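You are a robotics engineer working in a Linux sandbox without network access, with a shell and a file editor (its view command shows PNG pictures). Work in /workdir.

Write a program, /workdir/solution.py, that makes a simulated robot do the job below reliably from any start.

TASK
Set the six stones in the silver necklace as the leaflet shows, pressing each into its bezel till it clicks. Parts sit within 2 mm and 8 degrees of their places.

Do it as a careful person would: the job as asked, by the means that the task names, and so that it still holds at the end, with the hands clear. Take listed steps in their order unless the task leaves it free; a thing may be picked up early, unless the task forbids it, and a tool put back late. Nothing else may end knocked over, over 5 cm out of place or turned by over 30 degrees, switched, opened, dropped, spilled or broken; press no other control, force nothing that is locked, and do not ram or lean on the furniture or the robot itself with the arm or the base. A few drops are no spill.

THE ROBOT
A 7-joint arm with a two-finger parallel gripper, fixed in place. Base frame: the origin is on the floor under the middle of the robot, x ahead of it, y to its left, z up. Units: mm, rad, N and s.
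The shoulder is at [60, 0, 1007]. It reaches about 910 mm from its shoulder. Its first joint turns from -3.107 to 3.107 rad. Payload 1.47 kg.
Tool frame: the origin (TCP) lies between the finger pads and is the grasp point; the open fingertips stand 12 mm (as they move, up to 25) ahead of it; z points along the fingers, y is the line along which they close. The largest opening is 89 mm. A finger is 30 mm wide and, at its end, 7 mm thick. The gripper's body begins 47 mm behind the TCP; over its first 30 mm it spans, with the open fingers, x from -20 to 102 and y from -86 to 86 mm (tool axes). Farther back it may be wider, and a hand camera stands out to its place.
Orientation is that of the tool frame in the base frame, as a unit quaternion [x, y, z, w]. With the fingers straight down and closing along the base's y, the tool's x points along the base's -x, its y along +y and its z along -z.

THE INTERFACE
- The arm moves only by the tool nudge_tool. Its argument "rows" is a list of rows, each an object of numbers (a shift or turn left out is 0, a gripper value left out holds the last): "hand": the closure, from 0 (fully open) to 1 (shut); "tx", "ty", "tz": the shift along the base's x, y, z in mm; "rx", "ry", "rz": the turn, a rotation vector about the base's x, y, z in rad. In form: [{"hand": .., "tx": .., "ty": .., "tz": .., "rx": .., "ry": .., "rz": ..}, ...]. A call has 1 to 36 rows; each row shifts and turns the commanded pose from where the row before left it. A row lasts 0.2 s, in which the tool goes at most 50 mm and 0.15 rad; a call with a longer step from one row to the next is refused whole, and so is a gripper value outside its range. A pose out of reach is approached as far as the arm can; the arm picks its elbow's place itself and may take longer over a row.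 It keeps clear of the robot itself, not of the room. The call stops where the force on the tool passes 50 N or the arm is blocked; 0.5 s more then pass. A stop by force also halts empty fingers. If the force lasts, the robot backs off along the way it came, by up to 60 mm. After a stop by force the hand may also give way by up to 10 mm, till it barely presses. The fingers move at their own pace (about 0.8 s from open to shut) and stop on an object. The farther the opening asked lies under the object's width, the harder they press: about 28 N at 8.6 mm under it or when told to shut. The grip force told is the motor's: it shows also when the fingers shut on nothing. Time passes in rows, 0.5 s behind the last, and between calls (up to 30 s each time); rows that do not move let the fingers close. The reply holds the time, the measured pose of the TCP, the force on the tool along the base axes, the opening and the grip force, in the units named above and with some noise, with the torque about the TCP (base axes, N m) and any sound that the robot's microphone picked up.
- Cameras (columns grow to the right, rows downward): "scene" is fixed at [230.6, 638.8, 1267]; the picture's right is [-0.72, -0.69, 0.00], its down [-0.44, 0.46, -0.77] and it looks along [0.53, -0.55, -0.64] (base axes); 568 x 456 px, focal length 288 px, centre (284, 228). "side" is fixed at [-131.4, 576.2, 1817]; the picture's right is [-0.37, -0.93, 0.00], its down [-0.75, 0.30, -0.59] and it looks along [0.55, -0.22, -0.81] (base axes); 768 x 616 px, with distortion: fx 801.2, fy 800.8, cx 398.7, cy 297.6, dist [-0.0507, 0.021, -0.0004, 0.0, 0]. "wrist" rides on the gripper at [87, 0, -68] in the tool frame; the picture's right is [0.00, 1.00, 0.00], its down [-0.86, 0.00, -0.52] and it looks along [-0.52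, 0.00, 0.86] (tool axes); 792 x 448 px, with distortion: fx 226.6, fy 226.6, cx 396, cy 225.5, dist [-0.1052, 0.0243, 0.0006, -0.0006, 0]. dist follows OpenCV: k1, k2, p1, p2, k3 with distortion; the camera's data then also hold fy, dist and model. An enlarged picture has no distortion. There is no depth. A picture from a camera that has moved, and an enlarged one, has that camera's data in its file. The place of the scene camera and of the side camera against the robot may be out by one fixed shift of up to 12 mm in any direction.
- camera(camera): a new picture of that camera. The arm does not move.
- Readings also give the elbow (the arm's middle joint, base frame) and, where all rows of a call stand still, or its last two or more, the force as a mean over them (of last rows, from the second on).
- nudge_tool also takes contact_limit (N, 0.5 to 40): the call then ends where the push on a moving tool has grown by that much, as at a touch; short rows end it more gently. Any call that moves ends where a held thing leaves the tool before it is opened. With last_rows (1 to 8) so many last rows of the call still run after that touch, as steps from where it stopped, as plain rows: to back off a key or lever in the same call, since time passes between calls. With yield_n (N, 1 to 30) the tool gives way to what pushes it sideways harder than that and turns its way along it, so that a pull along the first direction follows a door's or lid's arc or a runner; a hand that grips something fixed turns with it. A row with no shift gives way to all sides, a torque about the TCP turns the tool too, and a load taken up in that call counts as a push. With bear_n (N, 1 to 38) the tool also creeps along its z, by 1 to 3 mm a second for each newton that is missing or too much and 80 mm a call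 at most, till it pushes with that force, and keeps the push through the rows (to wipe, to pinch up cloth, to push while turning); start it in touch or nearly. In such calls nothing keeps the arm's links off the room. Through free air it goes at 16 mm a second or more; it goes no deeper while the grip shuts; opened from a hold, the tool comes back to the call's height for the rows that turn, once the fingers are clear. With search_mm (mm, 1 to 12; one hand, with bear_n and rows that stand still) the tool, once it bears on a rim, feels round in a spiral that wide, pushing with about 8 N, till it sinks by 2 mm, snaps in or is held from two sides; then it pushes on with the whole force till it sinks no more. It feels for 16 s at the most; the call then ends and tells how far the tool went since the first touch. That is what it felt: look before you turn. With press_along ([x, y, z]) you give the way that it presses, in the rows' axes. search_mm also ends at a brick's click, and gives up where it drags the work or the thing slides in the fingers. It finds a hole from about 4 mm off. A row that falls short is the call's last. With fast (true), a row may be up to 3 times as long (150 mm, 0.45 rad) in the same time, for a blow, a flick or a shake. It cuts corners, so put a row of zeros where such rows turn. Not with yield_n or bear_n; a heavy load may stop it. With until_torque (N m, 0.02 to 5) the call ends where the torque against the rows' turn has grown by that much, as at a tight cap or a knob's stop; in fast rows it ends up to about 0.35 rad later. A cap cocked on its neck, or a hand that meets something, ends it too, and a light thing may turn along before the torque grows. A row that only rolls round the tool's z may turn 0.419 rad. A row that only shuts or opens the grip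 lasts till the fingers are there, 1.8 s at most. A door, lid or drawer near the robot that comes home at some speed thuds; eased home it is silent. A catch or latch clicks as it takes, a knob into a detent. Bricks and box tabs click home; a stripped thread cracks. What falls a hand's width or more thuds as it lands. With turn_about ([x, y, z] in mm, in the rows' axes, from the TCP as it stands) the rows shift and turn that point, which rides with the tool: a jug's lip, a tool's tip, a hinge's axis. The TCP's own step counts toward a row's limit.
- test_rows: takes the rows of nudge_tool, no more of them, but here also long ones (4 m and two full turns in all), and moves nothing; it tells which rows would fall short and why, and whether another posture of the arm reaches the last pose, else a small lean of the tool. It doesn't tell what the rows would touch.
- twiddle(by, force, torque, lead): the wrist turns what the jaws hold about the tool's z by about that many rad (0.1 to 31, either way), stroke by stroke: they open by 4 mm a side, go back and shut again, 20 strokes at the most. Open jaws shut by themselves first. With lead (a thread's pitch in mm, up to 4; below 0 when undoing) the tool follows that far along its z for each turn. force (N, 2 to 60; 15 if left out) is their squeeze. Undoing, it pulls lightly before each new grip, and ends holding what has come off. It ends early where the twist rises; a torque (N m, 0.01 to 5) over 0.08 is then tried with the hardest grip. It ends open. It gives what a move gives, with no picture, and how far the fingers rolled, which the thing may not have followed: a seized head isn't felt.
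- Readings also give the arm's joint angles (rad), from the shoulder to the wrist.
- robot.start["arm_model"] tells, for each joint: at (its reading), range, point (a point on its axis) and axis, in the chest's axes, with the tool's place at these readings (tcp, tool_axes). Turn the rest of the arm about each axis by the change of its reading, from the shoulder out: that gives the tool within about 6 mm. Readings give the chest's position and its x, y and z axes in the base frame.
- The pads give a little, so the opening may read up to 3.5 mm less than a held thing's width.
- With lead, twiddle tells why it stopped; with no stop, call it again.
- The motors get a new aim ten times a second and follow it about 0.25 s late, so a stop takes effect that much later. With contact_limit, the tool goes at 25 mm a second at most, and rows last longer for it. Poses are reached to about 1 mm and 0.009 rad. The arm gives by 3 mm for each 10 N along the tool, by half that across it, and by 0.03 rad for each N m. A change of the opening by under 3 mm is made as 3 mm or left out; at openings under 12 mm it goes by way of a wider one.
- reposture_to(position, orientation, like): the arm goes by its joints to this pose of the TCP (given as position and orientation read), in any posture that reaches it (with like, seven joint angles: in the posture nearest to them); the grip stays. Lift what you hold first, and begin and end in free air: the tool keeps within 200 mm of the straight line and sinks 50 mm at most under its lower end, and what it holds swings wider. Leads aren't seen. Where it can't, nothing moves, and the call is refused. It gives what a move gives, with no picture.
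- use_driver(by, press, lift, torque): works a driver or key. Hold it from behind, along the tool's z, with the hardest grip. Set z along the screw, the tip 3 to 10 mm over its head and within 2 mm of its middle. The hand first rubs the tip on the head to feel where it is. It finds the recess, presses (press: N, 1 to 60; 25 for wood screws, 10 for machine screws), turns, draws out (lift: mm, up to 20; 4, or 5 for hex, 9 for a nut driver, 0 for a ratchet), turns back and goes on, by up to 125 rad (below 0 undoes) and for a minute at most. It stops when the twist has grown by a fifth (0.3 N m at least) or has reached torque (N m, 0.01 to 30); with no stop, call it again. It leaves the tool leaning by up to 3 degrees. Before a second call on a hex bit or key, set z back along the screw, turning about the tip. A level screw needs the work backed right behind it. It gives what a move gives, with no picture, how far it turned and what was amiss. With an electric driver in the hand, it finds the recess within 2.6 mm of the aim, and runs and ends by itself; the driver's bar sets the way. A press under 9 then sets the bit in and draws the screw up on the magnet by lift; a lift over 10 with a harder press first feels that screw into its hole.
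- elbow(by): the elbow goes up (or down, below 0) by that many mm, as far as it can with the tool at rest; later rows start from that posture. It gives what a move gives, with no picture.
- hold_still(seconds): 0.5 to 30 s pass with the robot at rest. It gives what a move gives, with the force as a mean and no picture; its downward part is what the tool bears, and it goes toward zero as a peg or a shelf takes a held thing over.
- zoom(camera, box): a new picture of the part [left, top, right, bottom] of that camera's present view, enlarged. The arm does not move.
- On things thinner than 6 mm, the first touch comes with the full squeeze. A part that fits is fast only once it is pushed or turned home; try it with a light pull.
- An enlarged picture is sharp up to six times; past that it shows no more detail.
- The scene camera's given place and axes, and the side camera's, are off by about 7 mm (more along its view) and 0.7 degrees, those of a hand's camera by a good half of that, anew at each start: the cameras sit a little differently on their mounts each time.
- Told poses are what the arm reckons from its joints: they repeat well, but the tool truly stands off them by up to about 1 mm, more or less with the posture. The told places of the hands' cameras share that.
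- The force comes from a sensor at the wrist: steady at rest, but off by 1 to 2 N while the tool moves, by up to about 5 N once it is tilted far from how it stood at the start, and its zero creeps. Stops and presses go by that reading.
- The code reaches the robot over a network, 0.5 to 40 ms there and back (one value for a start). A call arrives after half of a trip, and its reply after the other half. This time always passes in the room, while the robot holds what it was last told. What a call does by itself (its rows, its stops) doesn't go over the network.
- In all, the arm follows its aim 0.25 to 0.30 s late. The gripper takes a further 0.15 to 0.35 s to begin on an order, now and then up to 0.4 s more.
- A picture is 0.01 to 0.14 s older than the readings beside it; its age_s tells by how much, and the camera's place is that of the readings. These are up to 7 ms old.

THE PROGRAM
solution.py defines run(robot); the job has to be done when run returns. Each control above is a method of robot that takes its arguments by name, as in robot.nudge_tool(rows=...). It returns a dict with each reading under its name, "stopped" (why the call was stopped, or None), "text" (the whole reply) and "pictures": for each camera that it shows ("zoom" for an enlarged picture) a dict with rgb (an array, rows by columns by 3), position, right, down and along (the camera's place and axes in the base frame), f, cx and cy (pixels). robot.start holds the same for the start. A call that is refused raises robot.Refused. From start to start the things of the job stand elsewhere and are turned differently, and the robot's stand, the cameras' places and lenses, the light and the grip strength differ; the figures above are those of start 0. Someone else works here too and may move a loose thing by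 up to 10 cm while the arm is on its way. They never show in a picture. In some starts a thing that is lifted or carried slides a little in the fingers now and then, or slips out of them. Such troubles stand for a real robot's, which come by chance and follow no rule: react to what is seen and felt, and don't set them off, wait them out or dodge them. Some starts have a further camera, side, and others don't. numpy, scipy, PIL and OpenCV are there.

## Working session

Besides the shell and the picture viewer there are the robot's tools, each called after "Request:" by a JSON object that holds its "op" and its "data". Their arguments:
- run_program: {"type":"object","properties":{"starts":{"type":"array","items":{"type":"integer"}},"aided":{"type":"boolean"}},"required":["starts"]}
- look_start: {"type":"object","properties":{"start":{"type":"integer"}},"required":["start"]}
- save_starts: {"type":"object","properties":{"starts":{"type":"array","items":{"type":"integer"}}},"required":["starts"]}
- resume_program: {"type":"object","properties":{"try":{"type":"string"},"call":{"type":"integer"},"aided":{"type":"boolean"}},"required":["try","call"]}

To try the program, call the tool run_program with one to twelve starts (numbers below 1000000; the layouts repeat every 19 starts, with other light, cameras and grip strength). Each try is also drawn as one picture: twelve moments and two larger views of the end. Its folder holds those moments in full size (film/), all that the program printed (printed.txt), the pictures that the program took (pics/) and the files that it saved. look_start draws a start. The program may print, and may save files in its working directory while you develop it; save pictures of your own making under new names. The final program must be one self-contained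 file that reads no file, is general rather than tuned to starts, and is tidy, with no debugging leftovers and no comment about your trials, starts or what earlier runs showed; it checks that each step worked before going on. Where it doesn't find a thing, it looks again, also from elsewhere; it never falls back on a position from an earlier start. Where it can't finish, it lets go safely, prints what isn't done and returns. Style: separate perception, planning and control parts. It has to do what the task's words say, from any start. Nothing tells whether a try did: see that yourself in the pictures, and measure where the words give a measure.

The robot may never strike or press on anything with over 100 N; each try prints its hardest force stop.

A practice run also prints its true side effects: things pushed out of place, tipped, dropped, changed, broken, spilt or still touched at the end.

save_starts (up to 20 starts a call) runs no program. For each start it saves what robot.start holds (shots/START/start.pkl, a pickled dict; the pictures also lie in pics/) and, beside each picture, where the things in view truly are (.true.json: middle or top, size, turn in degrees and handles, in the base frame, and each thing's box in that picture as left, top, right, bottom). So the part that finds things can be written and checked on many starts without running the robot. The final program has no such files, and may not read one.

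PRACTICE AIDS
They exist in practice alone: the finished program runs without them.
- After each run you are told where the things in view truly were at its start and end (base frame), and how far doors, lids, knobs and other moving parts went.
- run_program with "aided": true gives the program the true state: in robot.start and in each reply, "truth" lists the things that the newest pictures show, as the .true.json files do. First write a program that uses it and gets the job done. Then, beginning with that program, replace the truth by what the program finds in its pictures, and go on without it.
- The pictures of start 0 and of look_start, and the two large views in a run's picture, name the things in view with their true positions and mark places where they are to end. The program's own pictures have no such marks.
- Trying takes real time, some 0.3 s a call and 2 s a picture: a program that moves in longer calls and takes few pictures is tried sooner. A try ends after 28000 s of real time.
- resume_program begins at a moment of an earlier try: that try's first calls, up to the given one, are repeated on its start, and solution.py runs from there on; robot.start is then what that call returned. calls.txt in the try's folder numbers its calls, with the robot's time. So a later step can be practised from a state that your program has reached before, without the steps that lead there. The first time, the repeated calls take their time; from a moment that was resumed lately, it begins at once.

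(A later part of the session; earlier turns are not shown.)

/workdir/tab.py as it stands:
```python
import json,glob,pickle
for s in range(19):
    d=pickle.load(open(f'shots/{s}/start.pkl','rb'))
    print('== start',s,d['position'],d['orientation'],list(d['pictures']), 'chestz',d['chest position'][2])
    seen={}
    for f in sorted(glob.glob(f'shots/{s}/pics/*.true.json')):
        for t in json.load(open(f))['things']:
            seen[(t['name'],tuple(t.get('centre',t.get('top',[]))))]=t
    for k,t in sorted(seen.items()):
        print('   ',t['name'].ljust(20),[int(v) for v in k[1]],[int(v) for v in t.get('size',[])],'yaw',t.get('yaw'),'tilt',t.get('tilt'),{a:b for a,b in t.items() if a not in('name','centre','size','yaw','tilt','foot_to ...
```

```bash
cd /workdir; cat src/b_percept.py
```

```text
# ======================================================================
# Perception
# ======================================================================

class View:
    """A picture with its camera. `mount` corrects the camera's told place."""

    def __init__(self, picture, mount=None):
        self.rgb = np.asarray(picture["rgb"])
        u, _, vt = np.linalg.svd(np.column_stack([picture[k] for k in ("right", "down", "along")]))
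        self.told = Pose(np.array(picture["position"], float), u @ vt)
        self.focal = np.array([picture["f"], picture.get("fy", picture["f"])], float)
        self.centre = np.array([picture["cx"], picture["cy"]], float)
        self.dist = np.array(picture.get("dist", np.zeros(5)), float)
        self.remount(np.zeros(6) if mount is None else mount)

    def remount(self, mount):
        self.pose = self.told @ Pose(mount[:3], turn(mount[3:]))

    def project(self, points):
        v = self.pose.local(points)
        depth = np.where(v[..., 2] > 1.0, v[..., 2], np.nan)
        x, y = v[..., 0] / depth, v[..., 1] / depth
        k1, k2, p1, p2, k3 = self.dist
        r2 = x * x + y * y
        k = 1 + r2 * (k1 + r2 * (k2 + r2 * k3))
        bent = np.stack([x * k + 2 * p1 * x * y + p2 * (r2 + 2 * x * x),
                         y * k + p1 * (r2 + 2 * y * y) + 2 * p2 * x * y], -1)
        return np.nan_to_num(self.centre + self.focal * bent, nan=-1e4)

    def on_plane(self, pixels, z):
        """Where the rays of these pixels meet the level plane at height z."""
        bent = ((pixels - self.centre) / self.focal).reshape(-1, 1, 2)
        xy = cv2.undistortPointsIter(bent, np.eye(3), self.dist, None, None, (cv2.TERM_CRITERIA_COUNT, 30, 0))
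        rays = at_height(xy[:, 0], 1.0) @ self.pose.R.T
        return self.pose.p + rays * ((z - self.pose.p[2]) / np.minimum(rays[:, 2:], -1e-3))

    def sample(self, image, points, outside=np.nan):
        """The values of an image of this view at points in the room."""
        uv = np.clip(self.project(points), -1e4, 1e4).astype(np.float32)
        flat = uv.reshape(-1, uv.shape[-2], 2)
        values = cv2.remap(image, flat, None, cv2.INTER_LINEAR, borderValue=(outside,) * 4)
        return values.reshape(uv.shape[:-1] + image.shape[2:])

    @cached_property
    def smooth(self):
        return cv2.GaussianBlur(self.rgb.astype(np.float32), (0, 0), 0.7)

    @cached_property
    def light(self):
        return self.smooth[..., 1] / max(np.median(self.smooth[..., 1]), 20.0)

    @cached_property
    def chroma(self):
        return chroma_of(self.smooth)


def chroma_of(rgb):
    """log(R/G) and log(B/G): the colour with the brightness taken out."""
    log = np.log(rgb + 4.0)
    return log[..., ::2] - log[..., 1:2]


def table_colour(views):
    """The chroma of the green table top, which all other colours are held against."""
    chroma = np.vstack([v.chroma[::3, ::3][v.light[::3, ::3] > 0.4] for v in views])
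    green = chroma[(chroma.sum(1) < -0.24) & (np.abs(chroma[:, 0] - chroma[:, 1]) < 0.5)]
    return np.median(green, 0) if len(green) > 200 else np.array([-0.17, -0.25])


def table_mask(view, tint):
    off = view.chroma - tint
    greener = -off.sum(-1) / 2
    warmer = (off[..., 0] - off[..., 1]) / 2
    return (greener > 0.42 * tint.sum() / 2) & (greener < 0.16) & (np.abs(warmer) < 0.13) & (view.light > 0.25)


def likeness(chroma, tint, cut):
    """About 1 where the colour is the stone's, and 0 or less on the table, pad and fingers."""
    colour = np.array(cut.colour)
    off = chroma - tint
    along = off @ colour / (colour @ colour)
    aside = np.abs(off @ (colour[::-1] * [1, -1])) / (colour @ colour)
    return (along - 0.8 * aside).astype(np.float32)


# ---- The block and the pad -------------------------------------------

def block_guesses(view):
    """Rough poses of the block in one view, as (score, pose), best first."""
    angles = np.linspace(-0.9, 0.9, 25)
    silver = np.vstack([collar(angles, 0.0), [(0, -48), (0, -53), (0, -58)]])
    bare = np.vstack([collar(angles[4:-4], -2.4), collar(angles[2:9], 2.2), collar(angles[-9:-2], 2.2)])
    redness = view.chroma[..., 0] - table_colour([view])[0]
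    guesses = []
    for limit in (0.3, 0.38, 0.46, 0.56):
        red = ((redness > limit) & (view.light < 1.1)).astype(np.uint8)
        joined = cv2.morphologyEx(red, cv2.MORPH_CLOSE, np.ones((3, 3)))
        for contour in cv2.findContours(joined, cv2.RETR_EXTERNAL, cv2.CHAIN_APPROX_NONE)[0]:
            if cv2.contourArea(contour) < 250:
                continue
            below = view.pose.p[2] - 100.0
            flat = view.on_plane(contour[:, 0].astype(float), below)[:, :2].astype(np.float32)
            middle, (w, h), degrees = cv2.minAreaRect(flat)
            if min(w, h) < 1 or abs(max(w, h) / min(w, h) - MAT_HALF[0] / MAT_HALF[1]) > 0.15:
                continue
            scale = np.sqrt(4 * MAT_HALF[0] * MAT_HALF[1] / (w * h))
            centre = view.pose.p + scale * (at_height(middle, below) - view.pose.p)
            filled = cv2.contourArea(cv2.convexHull(flat)) / (w * h)
            for yaw in degrees * DEG + (w < h) * np.pi / 2 + np.array([0, np.pi]):
                pose = flat_pose(*centre, yaw)
                shares = [view.sample(red.astype(np.float32), pose.apply(at_height(xy, 0)), 0.5).mean()
                          for xy in (bare, silver)]
                guesses.append((filled * (shares[0] - shares[1]), pose))
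    return sorted((g for g in guesses if g[0] > 0.55), key=lambda g: -g[0])


def falling_edges(view, image, points, normals, reach, least):
    """Looks along each normal for the steepest fall of an image.

    Gives the indices of the points that have one, the pixel where it is, and the edge's normal there.
    """
    steps = np.linspace(-reach, reach, 61)
    step = steps[1] - steps[0]
    lines = points[:, None] + normals[:, None] * steps[:, None]
    fall = -ndimage.gaussian_filter1d(view.sample(image, lines), max(0.25, reach / 16) / step, order=1) / step
    seen = np.isfinite(fall).all(1)
    fall = np.nan_to_num(fall)
    best = fall.argmax(1)
    found = np.nonzero(seen & (fall.max(1) > least) & (best > 0) & (best < len(steps) - 1))[0]
    if not len(found):
        return found, np.zeros((0, 2)), np.zeros((0, 2))
    along = view.project(points[found] + np.cross(UP, normals[found])) - view.project(points[found])
    return found, view.project(lines[found, best[found]]), unit(along[:, ::-1] * [1, -1])


def fit_outlines(views, outlines, pose, reaches, mount=None):
    """Fits a level thing's x, y and yaw to the edges in the views.

    An outline is (points, normals, image of a view, least fall). With a mount, that and the
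    thing's height are fitted too. Gives the pose, the mount and the share of edges that fit.
    """
    state = np.r_[pose.p, heading(pose.R[:, 0]), np.zeros(6) if mount is None else mount]
    free = [0, 1, 3] if mount is None else list(range(10))
    start, spread = state.copy(), np.array([1e3, 1e3, 1e3, 1e3, 3, 3, 3, 0.01, 0.01, 0.01])

    def place(values):
        state[free] = values
        for view in views if mount is not None else ():
            view.remount(state[4:])
        return flat_pose(*state[:4])

    def errors(values):
        at = place(values)
        pixels = [((view.project(at.apply(points)) - uv) * normal).sum(1) for view, points, uv, normal in matches]
        return np.concatenate(pixels + [(state - start) / spread])

    for reach in reaches:
        pose, matches = place(state[free]), []
        for view in views:
            for points, normals, image, least in outlines:
                found, uv, normal = falling_edges(view, image(view), pose.apply(points), normals @ pose.R.T,
                                                  reach, least)
                matches.append((view, points[found], uv, normal))
        fit = least_squares(errors, state[free], loss="cauchy", f_scale=max(0.4, reach / 5), x_scale="jac",
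                            max_nfev=25)
        pose = place(fit.x)
    share = (np.abs(fit.fun[:-len(state)]) < 1.0).sum() / (len(views) * sum(len(o[0]) for o in outlines))
    return pose, state[4:], share


def block_outlines():
    mat, plate = rounded_rectangle(MAT_HALF, MAT_CORNER), plate_edge()
    return [(at_height(mat[0], 0), at_height(mat[1], 0), lambda v: v.chroma[..., 0].copy(), 0.04),
            (at_height(plate[0], PLATE_TOP), at_height(plate[1], 0), lambda v: v.light, 0.1)]


def calibrate(views, block):
    """The block's pose and the hand camera's true mount, from views with the hand turned many ways."""
    return fit_outlines(views, block_outlines(), block, (7, 5, 3, 1.5, 1.5), mount=np.zeros(6))


def fit_block(views, block, reaches=(5, 2, 1.2)):
    pose, _, share = fit_outlines(views, block_outlines(), block, reaches)
    return pose, share


class Grid:
    """A square of cells on the table."""

    def __init__(self, middle, half, cell):
        self.cell, self.corner = cell, np.asarray(middle[:2], float) - half
        steps = np.arange(0, 2 * half, cell)
        self.xy = self.corner + np.stack(np.meshgrid(steps, steps), -1)

    def index(self, points):
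        ij = np.rint((points[..., :2] - self.corner) / self.cell).astype(int).clip(0, len(self.xy) - 1)
        return ij[..., 1], ij[..., 0]

    def within(self, pose, half, margin=0.0):
        return (np.abs(pose.local(at_height(self.xy, 0))[..., :2]) < np.add(half, margin)).all(-1)

    def layers(self, views, images, z):
        """Each view's image as it falls on the level plane at height z; NaN where it is out of view."""
        return np.array([v.sample(image, at_height(self.xy, z)) for v, image in zip(views, images)])


def find_pad(views, tint, table_z, around):
    """The pose of the white pad's face, or None."""
    grid, z = Grid(around, 450, 2.0), table_z + PAD_HEIGHT
    pale = []
    for view in views:
        table = table_mask(view, tint)
        bright = view.light > 1.15 * np.median(view.light[table]) if table.any() else False
        pale.append((bright & ~table & (np.linalg.norm(view.chroma - tint - [0.24, 0.16], axis=-1) < 0.2))
                    .astype(np.float32))
    layers = grid.layers(views, pale, z)
    agreed = np.nansum(layers, 0) > 0.5 * np.maximum(np.isfinite(layers).sum(0), 2)
    agreed = cv2.morphologyEx(agreed.astype(np.uint8), cv2.MORPH_OPEN, np.ones((3, 3)))
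    points, normals = rounded_rectangle(PAD_FACE_HALF, 3.0)
    outline = [(at_height(points, 0), at_height(normals, 0), lambda v: v.light, 0.15)]
    best = (0.2, None)
    for contour in cv2.findContours(agreed, cv2.RETR_EXTERNAL, cv2.CHAIN_APPROX_NONE)[0]:
        middle, (w, h), degrees = cv2.minAreaRect((grid.corner + contour[:, 0] * grid.cell).astype(np.float32))
        if np.abs(np.sort([w, h]) - 2 * np.array(PAD_FACE_HALF)).max() < 30:
            guess = flat_pose(*middle, z, degrees * DEG + (w > h) * np.pi / 2)
            pose, _, share = fit_outlines(views, outline, guess, (14, 6, 2.5))
            best = max(best, (share, pose), key=lambda b: b[0])
    return best[1]
```

```bash
cd /workdir; cat src/c_stones.py; cat xbase.py; cat e4.py
```

```text
# ---- The stones -------------------------------------------------------

class Silhouette:
    """The outline of a stone in one view, in mm on a plane that faces the camera."""
    HALF, CELL, COUNT = 27.0, 0.2, 64

    def __init__(self, view, tint, cut, near):
        self.eye = view.pose.p
        self.range = np.linalg.norm(near - self.eye)
        sight = (near - self.eye) / self.range
        right = unit(np.cross(view.pose.R[:, 1], sight))
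        self.axes = np.column_stack([right, np.cross(sight, right), sight])
        steps = np.arange(-self.HALF, self.HALF, self.CELL)
        plane = at_height(np.stack(np.meshgrid(steps, steps), -1), 0)
        self.patch = view.sample(view.smooth, near + plane @ self.axes.T, 0.0)
        self.points = self.trace(likeness(chroma_of(self.patch), tint, cut), cut)

    def trace(self, score, cut):
        score = cv2.GaussianBlur(score, (0, 0), 1.0)
        mask = cv2.morphologyEx((score > 0.33).astype(np.uint8), cv2.MORPH_OPEN, np.ones((3, 3)))
        middle = (self.HALF / self.CELL,) * 2
        contours = [c for c in cv2.findContours(mask, cv2.RETR_EXTERNAL, cv2.CHAIN_APPROX_NONE)[0]
                    if cv2.contourArea(c) * self.CELL ** 2 > 30]
        if not contours:
            return None
        contour = max(contours, key=lambda c: cv2.pointPolygonTest(c, middle, True))
        hull = cv2.convexHull(contour)
        if cv2.contourArea(hull) * self.CELL ** 2 < 1.1 * np.pi * cut.radius * (cut.radius + 2.0):
            contour = hull
        loop = np.vstack([contour[:, 0], contour[:1, 0]]) * self.CELL - self.HALF
        run = np.r_[0, np.cumsum(np.linalg.norm(np.diff(loop, axis=0), axis=1))]
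        at = np.linspace(0, run[-1], self.COUNT, endpoint=False)
        return np.stack([np.interp(at, run, loop[:, 0]), np.interp(at, run, loop[:, 1])], 1)

    def gaps(self, cut, origins, axes, directions):
        """How far each outline point lies outside the stone, for many poses at once.

        Also gives the slope of that against a shift and a turn of the stone, and how far the point is to
        be trusted: a stone's lower parts are dark and mirror the table, so there the outline falls short.
        """
        arms = np.einsum("hij,vj->hvi", axes, cut.vertices)
        seen = (arms + (origins - self.eye)[:, None]) @ self.axes
        angles = np.linspace(0, 2 * np.pi, directions, endpoint=False)
        normals = np.stack([np.cos(angles), np.sin(angles)])
        reach = (seen[..., :2] * (self.range / seen[..., 2:])).astype(np.float32) @ normals.astype(np.float32)
        outermost = reach.argmax(1)
        beyond = self.points @ normals - np.take_along_axis(reach, outermost[:, None], 1)
        facing, gap = beyond.argmax(2), beyond.max(2)
        outward = (normals.T @ self.axes[:, :2].T)[facing]
        arm = np.take_along_axis(arms, np.take_along_axis(outermost, facing, 1)[..., None], 1)
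        trust = np.where(gap > 0, 1.5, np.interp(outward[..., 2], (-0.25, 0.0), (0.1, 1.0)))
        return gap, -np.concatenate([outward, np.cross(arm, outward)], -1), trust


@dataclass
class Ground:
    """What a stone can rest on: the table, and level slabs as (pose of the top, half sizes)."""
    table_z: float
    slabs: list

    def distances(self, points):
        """The distance of the points from the table and from each slab; below 0 inside."""
        found = [points[..., 2] - self.table_z]
        for top, half in self.slabs:
            v = top.local(points)
            out = np.concatenate([np.abs(v[..., :2]) - half, v[..., 2:]], -1)
            found.append(np.linalg.norm(np.maximum(out, 0), axis=-1) + np.minimum(out.max(-1), 0))
        return np.array(found)

    def height(self, xy):
        tops = [top.p[2] for top, half in self.slabs if (np.abs(top.local(at_height(xy, 0))[:2]) < half).all()]
        return max([self.table_z] + tops)

    def gaps(self, cut, origins, axes):
        """How far a stone in these poses floats over the ground, and the slope of that."""
        arms = np.einsum("hij,vj->hvi", axes, cut.vertices)
        distance = self.distances(arms + origins[:, None]).min(0)
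        near = np.exp(-(distance - distance.min(1, keepdims=True)) / 0.15)
        arm = np.einsum("hv,hvi->hi", near / near.sum(1, keepdims=True), arms)
        probes = self.distances((origins + arm)[:, None] + 0.5 * np.vstack([np.eye(3), -np.eye(3)])).min(0)
        outward = probes[:, :3] - probes[:, 3:]
        return distance.min(1), np.concatenate([outward, np.cross(arm, outward)], -1)


def settle(cut, silhouettes, origins, axes, scales, ground=None, stiffness=np.zeros((6, 6)), directions=96):
    """Moves each trial pose of a stone till it fits the silhouettes. Gives the poses and their misfits.

    With a ground the stone has to rest on it. `stiffness` holds a pose where it began.
    """
    def measure():
        parts = [s.gaps(cut, origins, axes, directions) for s in silhouettes]
        afloat = ground.gaps(cut, origins, axes) if ground else (np.zeros(len(axes)), np.zeros((len(axes), 6)))
        return [np.concatenate([part[i] for part in parts], 1) for i in range(3)] + list(afloat)

    moved = np.zeros((len(origins), 6))
    for scale in scales:
        gap, slope, trust, afloat, lift = measure()
        weight = trust / (1 + (gap / scale) ** 2)
        normal = (np.einsum("hn,hni,hnj->hij", weight, slope, slope) + 40 * lift[:, :, None] * lift[:, None]
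                  + np.diag([0.5] * 3 + [12.0] * 3) + stiffness)
        pull = np.einsum("hn,hni,hn->hi", weight, slope, gap) + 40 * lift * afloat[:, None] + moved @ stiffness
        step = -np.linalg.solve(normal, pull[..., None])[..., 0]
        moved += step
        origins, axes = origins + step[:, :3], turn(step[:, 3:]) @ axes
    gap, _, trust, afloat, _ = measure()
    return origins, axes, (trust * gap ** 2 / (gap ** 2 + 0.6 ** 2)).mean(1) + 0.08 * afloat ** 2


def trial_axes(cut):
    """Orientations that between them come near any way in which a stone can lie."""
    spins = {0: [0], 4: [0, 45], 2: [0, 60, 120], 1: range(0, 360, 60)}[cut.symmetry]
    leans = [(0, 0), (180, 0)] + [(tilt, way + tilt) for tilt in (45, 90, 135) for way in range(0, 360, 60)]
    return np.array([turn(level(way * DEG) * tilt * DEG) @ turn(UP * spin * DEG)
                     for tilt, way in leans for spin in spins])


def silhouettes_of(views, tint, cut, near):
    return [s for s in (Silhouette(v, tint, cut, near) for v in views) if s.points is not None]


def fit_stone(views, tint, cut, near, ground):
    """The stone near that place, however it lies, and by what factor the next best way of lying fits worse."""
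    silhouettes = silhouettes_of(views, tint, cut, near)
    if len(silhouettes) < 2:
        return None, 0.0
    axes = trial_axes(cut)
    origins, axes, misfit = settle(cut, silhouettes, np.tile(near, (len(axes), 1)), axes,
                                   (6, 4, 3, 2, 1.5, 1, 1, 0.7, 0.7), ground, directions=40)
    keep = np.argsort(misfit)[:20]
    origins, axes, misfit = settle(cut, silhouettes, origins[keep], axes[keep], (0.7, 0.5, 0.5) + (0.35,) * 9, ground)
    best = misfit.argmin()
    unlike = axes[:, :, 2] @ axes[best, :, 2] < np.cos(35 * DEG)
    lead = misfit[unlike].min() / misfit[best] if unlike.any() else np.inf
    return Stone(cut, Pose(origins[best], axes[best]), misfit[best]), lead


import numpy as np, pickle, cv2, time
from scipy.spatial.transform import Rotation as Rot
def tool_R(az, pitch=0.0):
    """az: direction (deg) of the tool's x (camera side); pitch>0 lifts the camera side."""
    a=np.radians(az); p=np.radians(pitch)
    u=np.array([np.cos(a),np.sin(a),0]); k=np.array([0,0,1.])
    x=np.cos(p)*u+np.sin(p)*k; z=np.sin(p)*u-np.cos(p)*k
    return np.column_stack([x,np.cross(z,x),z])
def hand(w): return float(np.clip(1-w/88.8,0,1))
class X:
    def __init__(s,robot):
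        s.r=robot; s.st=robot.start; s.log=[]
        s.am=robot.start.get('arm_model')
    @property
    def p(s): return np.array(s.st['position'])
    @property
    def R(s): return Rot.from_quat(s.st['orientation']).as_matrix()
    def show(s,tag=''):
        t=s.st
        print(tag,'t',t['time_s'],'p',t['position'],'q',t['orientation'],'F',t['wrist_force'],'w',t['gripper_width'],t['grip_force'],'j',t['joint angles'],'stop',t['stopped'],[l for l in t['text'].split('\n') if l.split(':')[0] not in('time_s','position','orientation','wrist_force','torque','gripper_width','grip_force','joint angles','elbow','chest position','chest axes') and not l.startswith('joints allow')])
    def goto(s,p,R=None,step=40,rstep=0.14,h=None,**kw):
        d=np.array(p)-s.p; rv=np.zeros(3) if R is None else Rot.from_matrix(R@s.R.T).as_rotvec()
        n=int(max(np.ceil(np.linalg.norm(d)/step),np.ceil(np.linalg.norm(rv)/rstep),1))
        row=dict(tx=d[0]/n,ty=d[1]/n,tz=d[2]/n,rx=rv[0]/n,ry=rv[1]/n,rz=rv[2]/n)
        if h is not None: row['hand']=h
        while n>0:
            s.st=s.r.nudge_tool(rows=[row]*min(n,36),**kw); n-=36
            if s.st['stopped']: break
        return s.st
    def grip(s,h):
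        s.st=s.r.nudge_tool(rows=[dict(hand=h)]); return s.st
    def repost(s,p,R,like=None):
        kw={} if like is None else dict(like=list(like))
        s.st=s.r.reposture_to(position=list(map(float,p)),orientation=list(Rot.from_matrix(R).as_quat()),**kw)
    def project(s,P):
        C=s.p+s.R@np.array([87,0,-68.]); v=s.R.T@(np.array(P)-C)
        x=v[1]; y=-0.8555*v[0]-0.5179*v[2]; z=-0.5179*v[0]+0.8555*v[2]
        x/=z;y/=z;r2=x*x+y*y;k=1-0.1052*r2+0.0243*r2*r2
        return 396+226.6*x*k,225.5+226.6*y*k,z
    def zoom_at(s,P,half,tag):
        u,v,z=s.project(P); hh=max(half*226.6/z,30); hw=hh
        box=[int(max(u-hw,0)),int(max(v-hh,0)),int(min(u+hw,792)),int(min(v+hh,448))]
        if box[2]-box[0]<20 or box[3]-box[1]<20: return None
        r=s.r.zoom(camera='wrist',box=box)
        s.keep(r['pictures']['zoom'],tag,box=box,truth=r.get('truth')); return r
    def keep(s,pic,tag,**kw):
        s.log.append(dict(pic,tag=tag,tp=s.p,tq=s.st['orientation'],j=s.st['joint angles'],w=s.st['gripper_width'],**kw))
    def shot(s,tag,cam='wrist'):
        r=s.r.camera(camera=cam); s.keep(r['pictures'][cam],tag,truth=r.get('truth')); return r
    def fixed_zoom(s,cam,P,half,tag):
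        c=s.r.start['pictures'][cam] if cam in s.r.start.get('pictures',{}) else s.r.camera(camera=cam)['pictures'][cam]
        v=np.array(P)-c['position']; z=v@c['along']; x=v@c['right']/z; y=v@c['down']/z
        k=1+(c['dist'][0]*(x*x+y*y) if 'dist' in c else 0)
        u=c['cx']+c['f']*x*k; w=c['cy']+c['f']*y*k; hh=half*c['f']/z
        H,W=c['rgb'].shape[:2]
        r=s.r.zoom(camera=cam,box=[int(max(u-hh,0)),int(max(w-hh,0)),int(min(u+hh,W)),int(min(w+hh,H))])
        s.keep(r['pictures']['zoom'],tag); return r
    def save(s): pickle.dump(s.log,open('log.pkl','wb'))
def U(a): return np.array([np.cos(np.radians(a)),np.sin(np.radians(a)),0])
def run(robot):
    x=X(robot)
    def look(C,az,pitch=0):
        R=tool_R(az,pitch); p=C-R@[87,0,-68]
        cur=np.degrees(np.arctan2(x.R[1,0],x.R[0,0])); cur=rad+(cur-rad+180)%360-180
        if abs(az-cur)>150: x.goto((x.p+p)/2,tool_R((az+cur)/2))
        x.goto(p,R); x.st=robot.nudge_tool(rows=[{}])
    T=robot.start['truth']; B=np.array([t['centre'] for t in T if t['name']=='setting block'][0]); S=[t for t in T if t['name'].endswith('stone')]
    M=np.mean([t['centre'] for t in S],0); c=(B+M)/2; rad=np.degrees(np.arctan2(c[1],c[0]))
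    x.repost(U(rad)*380+[0,0,1020],tool_R(rad),like=[np.radians(rad),0,0,1.5,0,1.5,0]); x.shot('first')
    for az,pitch in ((0,0),(-120,0),(-60,-15),(60,15),(120,0)):
        look(B+U(rad+az)*(20 if az==0 else 50)+[0,0,200],rad+az,pitch); x.zoom_at(B+[0,0,8],115,'block')
    for d,az in (((0,0),140),((-120,100),140),((-120,-100),140),((0,-150),140),((0,150),140),((60,0),60)):
        look(M+U(rad)*d[0]+U(rad+90)*d[1]+[0,0,230],rad+az); x.shot('wide')
    for i,t in enumerate(S):
        P=np.array(t['centre'])
        for va,r in ((0,0),(80,170),(170,170),(235,170)):
            look(P*[1,1,0]+U(rad+va)*r+[0,0,925],rad+140); x.zoom_at(P,28,f'stone{i}')
            x.log[-1]['stone']=t
    x.save(); print(' '*2500)
```

```bash
cd /workdir; python3 tab.py | head -170; cat runs/008_start1/calls.txt | head -20; ls runs/008_start1
```

```text
== start 0 [460.6, 45.2, 1037.9] [0.0, 1.0, 0.0, 0.0] ['scene', 'wrist', 'side'] chestz 1007.0
    blue oval stone      [761, 320, 736] [32, 23, 13] yaw 120.0 tilt 180 
    green square stone   [618, 192, 746] [22, 22, 13] yaw -157.0 tilt 0 
    green square stone   [668, 353, 746] [22, 22, 13] yaw -93.0 tilt 0 
    polish bottle        [680, 127, 769] [32, 32, 78] yaw -45.0 tilt 0 
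    red teardrop stone   [656, 217, 746] [20, 27, 13] yaw 137.0 tilt 0 
    rouge stick          [729, 176, 762] [22, 22, 64] yaw -45.0 tilt 0 
    setting block        [507, 462, 744] [190, 160, 28] yaw 68.0 tilt 0 
    stone pad            [653, 268, 735] [115, 170, 10] yaw -47.0 tilt 0 
    yellow round stone   [532, 217, 738] [16, 16, 13] yaw -49.0 tilt 90 
    yellow round stone   [598, 231, 746] [16, 16, 13] yaw 100.0 tilt 0 
== start 1 [371.6, 168.7, 1082.2] [0.0, 1.0, 0.0, 0.001] ['scene', 'wrist', 'side'] chestz 1006.9
    blue oval stone      [745, 196, 743] [32, 23, 13] yaw 95.0 tilt 30 
    green square stone   [566, 159, 736] [22, 22, 13] yaw 1.0 tilt 0 
    green square stone   [661, 318, 736] [22, 22, 13] yaw 137.0 tilt 0 
    red teardrop stone   [751, 282, 736] [20, 27, 13] yaw -146.0 tilt 180 
    setting block        [505, 352, 744] [190, 160, 28] yaw -44.0 tilt 0 
    yellow duster        [253, 411, 742] [] yaw None tilt None {'corners': [[275.0, 287.0, 731.0], [320.0, 448.0, 737.0], [292.0, 515.0, 739.0], [136.0, 390.0, 731.0]], 'top_z': 782.0, 'own_corners': [[292.0, 515.0, 739.0], [320.0, 448.0, 737.0], [243.0, 303.0, 731.0], [136.0, 390.0, 731.0]], 'lies_open': 0.4}
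    yellow round stone   [620, 276, 736] [16, 16, 13] yaw 73.0 tilt 0 
    yellow round stone   [681, 124, 736] [16, 16, 13] yaw -39.0 tilt 180 
== start 2 [195.1, 311.7, 1049.4] [0.0, 1.0, 0.0, 0.0] ['scene', 'wrist', 'side'] chestz 1007.0
    blue oval stone      [649, 275, 741] [32, 23, 13] yaw 73.0 tilt 30 
    green square stone   [447, 296, 739] [22, 22, 13] yaw -149.0 tilt 90 
    green square stone   [524, 356, 736] [22, 22, 13] yaw -74.0 tilt 180 
    pink flannel         [305, 626, 749] [] yaw None tilt None {'corners': [[199.0, 629.0, 746.0], [324.0, 555.0, 744.0], [387.0, 608.0, 731.0], [235.0, 674.0, 738.0]], 'top_z': 799.0, 'own_corners': [[314.0, 608.0, 731.0], [391.0, 585.0, 731.0], [378.0, 632.0, 749.0], [208.0, 614.0, 731.0]], 'lies_open': 0.23}
    red teardrop stone   [567, 181, 740] [20, 27, 13] yaw 170.0 tilt 33 
    setting block        [386, 402, 744] [190, 160, 28] yaw -159.0 tilt 0 
    yellow duster        [147, 447, 742] [] yaw None tilt None {'corners': [[169.0, 323.0, 731.0], [214.0, 484.0, 737.0], [186.0, 551.0, 739.0], [30.0, 425.0, 731.0]], 'top_z': 782.0, 'own_corners': [[186.0, 551.0, 739.0], [214.0, 484.0, 737.0], [137.0, 338.0, 731.0], [30.0, 425.0, 731.0]], 'lies_open': 0.4}
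    yellow round stone   [535, 270, 746] [16, 16, 13] yaw -71.0 tilt 0 
    yellow round stone   [548, 145, 736] [16, 16, 13] yaw -52.0 tilt 0 
== start 3 [262.7, 440.3, 986.5] [0.001, 1.0, 0.0, 0.0] ['scene', 'wrist', 'side'] chestz 1007.0
    blue oval stone      [197, 626, 736] [32, 23, 13] yaw -168.0 tilt 180 
    care kit tray        [478, 489, 744] [176, 390, 28] yaw 0.0 tilt 0 
    dusting brush        [341, 560, 773] [27, 27, 86] yaw 0.0 tilt 0 
    green square stone   [257, 399, 736] [22, 22, 13] yaw -21.0 tilt 180 
    green square stone   [281, 405, 736] [22, 22, 13] yaw -41.0 tilt 180 
    polish bottle        [341, 420, 769] [32, 32, 78] yaw 0.0 tilt 0 
    red teardrop stone   [187, 487, 746] [20, 27, 13] yaw 150.0 tilt 0 
    rouge stick          [341, 490, 762] [22, 22, 64] yaw 0.0 tilt 0 
    setting block        [43, 514, 744] [190, 160, 28] yaw -82.0 tilt 0 
    stone pad            [234, 513, 735] [115, 170, 10] yaw 1.0 tilt 0 
    yellow round stone   [196, 549, 746] [16, 16, 13] yaw -63.0 tilt 0 
    yellow round stone   [271, 480, 746] [16, 16, 13] yaw 5.0 tilt 0 
== start 4 [363.8, 144.7, 1080.3] [0.0, 1.0, 0.0, 0.0] ['scene', 'wrist', 'side'] chestz 1007.0
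    blue oval stone      [601, -273, 741] [32, 23, 13] yaw -148.0 tilt 33 
    green square stone   [511, -178, 746] [22, 22, 13] yaw -136.0 tilt 0 
    green square stone   [527, -230, 746] [22, 22, 13] yaw -1.0 tilt 0 
    pink flannel         [609, 227, 749] [] yaw None tilt None {'corners': [[535.0, 304.0, 746.0], [572.0, 164.0, 744.0], [653.0, 157.0, 731.0], [593.0, 310.0, 738.0]], 'top_z': 799.0, 'own_corners': [[602.0, 208.0, 731.0], [640.0, 138.0, 731.0], [664.0, 180.0, 749.0], [531.0, 288.0, 731.0]], 'lies_open': 0.23}
    red teardrop stone   [513, -278, 740] [20, 27, 13] yaw 114.0 tilt 39 
    setting block        [479, 16, 744] [190, 160, 28] yaw -108.0 tilt 0 
    yellow duster        [370, 212, 742] [] yaw None tilt None {'corners': [[297.0, 109.0, 731.0], [443.0, 191.0, 737.0], [471.0, 258.0, 739.0], [272.0, 279.0, 731.0]], 'top_z': 782.0, 'own_corners': [[471.0, 258.0, 739.0], [443.0, 191.0, 737.0], [286.0, 143.0, 731.0], [272.0, 279.0, 731.0]], 'lies_open': 0.4}
    yellow round stone   [412, -246, 736] [16, 16, 13] yaw 171.0 tilt 0 
    yellow round stone   [435, -166, 746] [16, 16, 13] yaw 53.0 tilt 0 
== start 5 [24.6, 502.7, 1066.0] [0.0, 1.0, 0.0, 0.001] ['scene', 'wrist', 'side'] chestz 1007.1
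    blue oval stone      [236, 412, 736] [32, 23, 13] yaw -161.0 tilt 0 
    green square stone   [191, 499, 736] [22, 22, 13] yaw -1.0 tilt 0 
    green square stone   [226, 563, 746] [22, 22, 13] yaw -92.0 tilt 0 
    necklace leaflet     [117, 796, 863] [420, 193, 265] yaw -4.0 tilt 0 
    pink flannel         [-177, 609, 749] [] yaw None tilt None {'corners': [[-254.0, 536.0, 746.0], [-113.0, 572.0, 744.0], [-107.0, 653.0, 731.0], [-260.0, 593.0, 738.0]], 'top_z': 799.0, 'own_corners': [[-158.0, 602.0, 731.0], [-87.0, 640.0, 731.0], [-130.0, 664.0, 749.0], [-237.0, 532.0, 731.0]], 'lies_open': 0.23}
    red teardrop stone   [257, 476, 746] [20, 27, 13] yaw 81.0 tilt 0 
    setting block        [58, 549, 744] [190, 160, 28] yaw -75.0 tilt 0 
    stone pad            [274, 520, 735] [115, 170, 10] yaw -5.0 tilt 0 
    yellow duster        [-162, 370, 742] [] yaw None tilt None {'corners': [[-59.0, 297.0, 731.0], [-141.0, 443.0, 737.0], [-208.0, 471.0, 739.0], [-229.0, 272.0, 731.0]], 'top_z': 782.0, 'own_corners': [[-208.0, 471.0, 739.0], [-141.0, 443.0, 737.0], [-93.0, 286.0, 731.0], [-229.0, 272.0, 731.0]], 'lies_open': 0.4}
    yellow round stone   [301, 396, 738] [16, 16, 13] yaw 175.0 tilt 90 
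    yellow round stone   [373, 483, 736] [16, 16, 13] yaw 55.0 tilt 0 
== start 6 [412.9, -209.0, 1056.5] [0.0, 1.0, 0.0, 0.0] ['scene', 'wrist', 'side'] chestz 1006.9
    blue oval stone      [603, -235, 736] [32, 23, 13] yaw 175.0 tilt 0 
    care kit tray        [489, -428, 744] [176, 390, 28] yaw -90.0 tilt 0 
    dusting brush        [560, -291, 773] [27, 27, 86] yaw -90.0 tilt 0 
    green square stone   [435, -270, 739] [22, 22, 13] yaw 165.0 tilt 90 
    green square stone   [596, -172, 736] [22, 22, 13] yaw 52.0 tilt 180 
    polish bottle        [420, -291, 769] [32, 32, 78] yaw -90.0 tilt 0 
    red teardrop stone   [608, -120, 736] [20, 27, 13] yaw 12.0 tilt 0 
    rouge stick          [490, -291, 762] [22, 22, 64] yaw -90.0 tilt 0 
    setting block        [554, 47, 744] [190, 160, 28] yaw 25.0 tilt 0 
    stone pad            [482, -171, 735] [115, 170, 10] yaw -89.0 tilt 0 
    yellow round stone   [473, -98, 736] [16, 16, 13] yaw -153.0 tilt 0 
    yellow round stone   [475, -174, 746] [16, 16, 13] yaw -24.0 tilt 0 
== start 7 [442.7, -11.8, 1048.4] [-0.002, 1.0, 0.0, 0.0] ['scene', 'wrist', 'side'] chestz 1007.0
    blue oval stone      [505, -75, 746] [32, 23, 13] yaw 3.0 tilt 0 
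    dusting brush        [560, -241, 773] [27, 27, 86] yaw -90.0 tilt 0 
    green square stone   [499, -206, 736] [22, 22, 13] yaw -61.0 tilt 180 
    green square stone   [575, -138, 746] [22, 22, 13] yaw -136.0 tilt 0 
    necklace leaflet     [792, 52, 863] [420, 193, 265] yaw -86.0 tilt 0 
    polish bottle        [420, -241, 769] [32, 32, 78] yaw -90.0 tilt 0 
    red teardrop stone   [437, -54, 741] [20, 27, 13] yaw -122.0 tilt 29 
    rouge stick          [490, -241, 762] [22, 22, 64] yaw -90.0 tilt 0 
    setting block        [489, 105, 744] [190, 160, 28] yaw -100.0 tilt 0 
    stone pad            [503, -125, 735] [115, 170, 10] yaw -94.0 tilt 0 
    yellow round stone   [447, -212, 738] [16, 16, 13] yaw 111.0 tilt 122 
    yellow round stone   [595, -181, 736] [16, 16, 13] yaw 26.0 tilt 0 
== start 8 [388.9, -251.2, 1067.2] [-0.001, 1.0, 0.0, 0.0] ['scene', 'wrist', 'side'] chestz 1007.1
    blue oval stone      [547, -358, 742] [32, 23, 13] yaw 119.0 tilt 31 
    dusting brush        [510, -441, 773] [27, 27, 86] yaw -90.0 tilt 0 
    green square stone   [395, -404, 736] [22, 22, 13] yaw 62.0 tilt 180 
    green square stone   [433, -384, 740] [22, 22, 13] yaw 45.0 tilt 46 
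    polish bottle        [370, -441, 769] [32, 32, 78] yaw -90.0 tilt 0 
    red teardrop stone   [418, -301, 746] [20, 27, 13] yaw 165.0 tilt 0 
    rouge stick          [440, -441, 762] [22, 22, 64] yaw -90.0 tilt 0 
    setting block        [388, -108, 744] [190, 160, 28] yaw -78.0 tilt 0 
    stone pad            [453, -317, 735] [115, 170, 10] yaw -86.0 tilt 0 
    yellow round stone   [456, -345, 746] [16, 16, 13] yaw -86.0 tilt 0 
    yellow round stone   [496, -360, 746] [16, 16, 13] yaw 7.0 tilt 0 
== start 9 [407.1, 189.3, 1067.3] [0.0, 1.0, 0.0, 0.001] ['scene', 'wrist', 'side'] chestz 1006.9
    blue oval stone      [555, 293, 736] [32, 23, 13] yaw 37.0 tilt 0 
    care kit tray        [684, 149, 744] [176, 390, 28] yaw -45.0 tilt 0 
    dusting brush        [637, 296, 773] [27, 27, 86] yaw -45.0 tilt 0 
    green square stone   [487, 241, 736] [22, 22, 13] yaw -43.0 tilt 0 
    green square stone   [514, 362, 746] [22, 22, 13] yaw -96.0 tilt 0 
    polish bottle        [538, 197, 769] [32, 32, 78] yaw -45.0 tilt 0 
    red teardrop stone   [465, 332, 746] [20, 27, 13] yaw -127.0 tilt 0 
    rouge stick          [588, 247, 762] [22, 22, 64] yaw -45.0 tilt 0 
    setting block        [373, 513, 744] [190, 160, 28] yaw -43.0 tilt 0 
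    stone pad            [494, 368, 735] [115, 170, 10] yaw -40.0 tilt 0 
    yellow round stone   [445, 381, 746] [16, 16, 13] yaw 149.0 tilt 0 
    yellow round stone   [576, 427, 738] [16, 16, 13] yaw 149.0 tilt 90 
== start 10 [445.1, 175.4, 1056.9] [0.0, 1.0, 0.001, -0.001] ['scene', 'wrist', 'side'] chestz 1007.1
    blue oval stone      [634, 222, 746] [32, 23, 13] yaw 6.0 tilt 0 
    dusting brush        [743, 190, 773] [27, 27, 86] yaw -45.0 tilt 0 
    green square stone   [540, 189, 746] [22, 22, 13] yaw -42.0 tilt 0 
    green square stone   [599, 105, 736] [22, 22, 13] yaw 132.0 tilt 180 
    polish bottle        [644, 91, 769] [32, 32, 78] yaw -45.0 tilt 0 
    red teardrop stone   [526, 253, 736] [20, 27, 13] yaw -43.0 tilt 0 
    rouge stick          [694, 141, 762] [22, 22, 64] yaw -45.0 tilt 0 
    setting block        [442, 422, 744] [190, 160, 28] yaw -138.0 tilt 0 
    stone pad            [610, 231, 735] [115, 170, 10] yaw -39.0 tilt 0 
    yellow round stone   [622, 176, 746] [16, 16, 13] yaw 23.0 tilt 0 
    yellow round stone   [661, 340, 738] [16, 16, 13] yaw 31.0 tilt 122 
== start 11 [404.9, 224.3, 1074.7] [0.0, 1.0, 0.0, 0.0] ['scene', 'wrist', 'side'] chestz 1007.0
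    blue oval stone      [569, -159, 746] [32, 23, 13] yaw 106.0 tilt 0 
    green square stone   [471, -179, 740] [22, 22, 13] yaw 119.0 tilt 34 
    green square stone   [476, -122, 746] [22, 22, 13] yaw -157.0 tilt 0 
    pink flannel         [608, 327, 749] [] yaw None tilt None {'corners': [[535.0, 404.0, 746.0], [572.0, 264.0, 744.0], [653.0, 257.0, 731.0], [593.0, 410.0, 738.0]], 'top_z': 799.0, 'own_corners': [[602.0, 308.0, 731.0], [640.0, 238.0, 731.0], [664.0, 280.0, 749.0], [531.0, 388.0, 731.0]], 'lies_open': 0.23}
    red teardrop stone   [420, -98, 742] [20, 27, 13] yaw -103.0 tilt 32 
    setting block        [492, 87, 744] [190, 160, 28] yaw 33.0 tilt 0 
    yellow duster        [370, 312, 742] [] yaw None tilt None {'corners': [[297.0, 209.0, 731.0], [443.0, 291.0, 737.0], [471.0, 358.0, 739.0], [272.0, 379.0, 731.0]], 'top_z': 782.0, 'own_corners': [[471.0, 358.0, 739.0], [443.0, 291.0, 737.0], [286.0, 243.0, 731.0], [272.0, 379.0, 731.0]], 'lies_open': 0.4}
    yellow round stone   [421, -185, 736] [16, 16, 13] yaw 1.0 tilt 0 
    yellow round stone   [513, -201, 738] [16, 16, 13] yaw 176.0 tilt 90 
== start 12 [307.9, 413.6, 1064.3] [0.0, 1.0, 0.0, 0.0] ['scene', 'wrist', 'side'] chestz 1007.0
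    blue oval stone      [574, 280, 742] [32, 23, 13] yaw -124.0 tilt 42 
    green square stone   [441, 293, 746] [22, 22, 13] yaw -17.0 tilt 0 
    green square stone   [551, 414, 736] [22, 22, 13] yaw 6.0 tilt 180 
    necklace leaflet     [651, 574, 863] [420, 193, 265] yaw -43.0 tilt 0 
    pink flannel         [270, 662, 749] [] yaw None tilt None {'corners': [[164.0, 664.0, 746.0], [289.0, 591.0, 744.0], [351.0, 644.0, 731.0], [200.0, 709.0, 738.0]], 'top_z': 799.0, 'own_corners': [[279.0, 644.0, 731.0], [355.0, 620.0, 731.0], [342.0, 668.0, 749.0], [173.0, 650.0, 731.0]], 'lies_open': 0.23}
    red teardrop stone   [444, 351, 736] [20, 27, 13] yaw 148.0 tilt 180 
    setting block        [359, 457, 744] [190, 160, 28] yaw -63.0 tilt 0 
    stone pad            [508, 299, 735] [115, 170, 10] yaw -42.0 tilt 0 
    yellow duster        [111, 482, 742] [] yaw None tilt None {'corners': [[133.0, 358.0, 731.0], [179.0, 519.0, 737.0], [151.0, 586.0, 739.0], [-5.0, 461.0, 731.0]], 'top_z': 782.0, 'own_corners': [[151.0, 586.0, 739.0], [179.0, 519.0, 737.0], [101.0, 374.0, 731.0], [-5.0, 461.0, 731.0]], 'lies_open': 0.4}
    yellow round stone   [409, 246, 736] [16, 16, 13] yaw -2.0 tilt 0 
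    yellow round stone   [501, 338, 746] [16, 16, 13] yaw -99.0 tilt 0 
== start 13 [435.6, -13.5, 1016.1] [-0.001, 1.0, -0.001, 0.001] ['scene', 'wrist', 'side'] chestz 1007.1
    blue oval stone      [666, 220, 746] [32, 23, 13] yaw 52.0 tilt 0 
    green square stone   [653, 109, 736] [22, 22, 13] yaw -148.0 tilt 0 
    green square stone   [707, 315, 736] [22, 22, 13] yaw -42.0 tilt 180 
    polish bottle        [680, 56, 769] [32, 32, 78] yaw -45.0 tilt 0 
    red teardrop stone   [540, 182, 736] [20, 27, 13] yaw 43.0 tilt 0 
    rouge stick          [729, 105, 762] [22, 22, 64] yaw -45.0 tilt 0 
    setting block        [537, 403, 744] [190, 160, 28] yaw -75.0 tilt 0 
    stone pad            [651, 212, 735] [115, 170, 10] yaw -44.0 tilt 0 
    yellow round stone   [593, 212, 746] [16, 16, 13] yaw 118.0 tilt 0 
    yellow round stone   [622, 257, 746] [16, 16, 13] yaw -51.0 tilt 0 
== start 14 [310.7, 360.8, 984.7] [0.0, 1.0, 0.0, 0.0] ['scene', 'wrist', 'side'] chestz 1007.0
    blue oval stone      [678, 315, 742] [32, 23, 13] yaw 170.0 tilt 27 
    green square stone   [566, 243, 746] [22, 22, 13] yaw -39.0 tilt 0 
    green square stone   [656, 254, 736] [22, 22, 13] yaw 172.0 tilt 0 
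    pink flannel         [376, 697, 749] [] yaw None tilt None {'corners': [[270.0, 699.0, 746.0], [395.0, 626.0, 744.0], [457.0, 679.0, 731.0], [306.0, 744.0, 738.0]], 'top_z': 799.0, 'own_corners': [[385.0, 679.0, 731.0], [461.0, 656.0, 731.0], [449.0, 703.0, 749.0], [279.0, 685.0, 731.0]], 'lies_open': 0.23}
    polish bottle        [644, 162, 769] [32, 32, 78] yaw -45.0 tilt 0 
    red teardrop stone   [589, 383, 746] [20, 27, 13] yaw 126.0 tilt 0 
    setting block        [438, 464, 744] [190, 160, 28] yaw -16.0 tilt 0 
    stone pad            [601, 313, 735] [115, 170, 10] yaw -33.0 tilt 0 
1 3.2 s reposture_to
2 3.2 s camera
3 5.2 s nudge_tool
4 6.0 s nudge_tool
5 6.0 s zoom
6 9.6 s nudge_tool
7 10.4 s nudge_tool
8 10.4 s zoom
9 12.6 s nudge_tool
10 13.4 s nudge_tool
11 13.4 s zoom
12 17.2 s nudge_tool
13 18.0 s nudge_tool
14 18.0 s zoom
15 20.2 s nudge_tool
16 21.0 s nudge_tool
17 21.0 s zoom
18 23.9 s nudge_tool
19 25.5 s nudge_tool
20 25.5 s camera
cal.pkl
calls.txt
film
film.png
log.pkl
pics
printed.txt
solution.py
```

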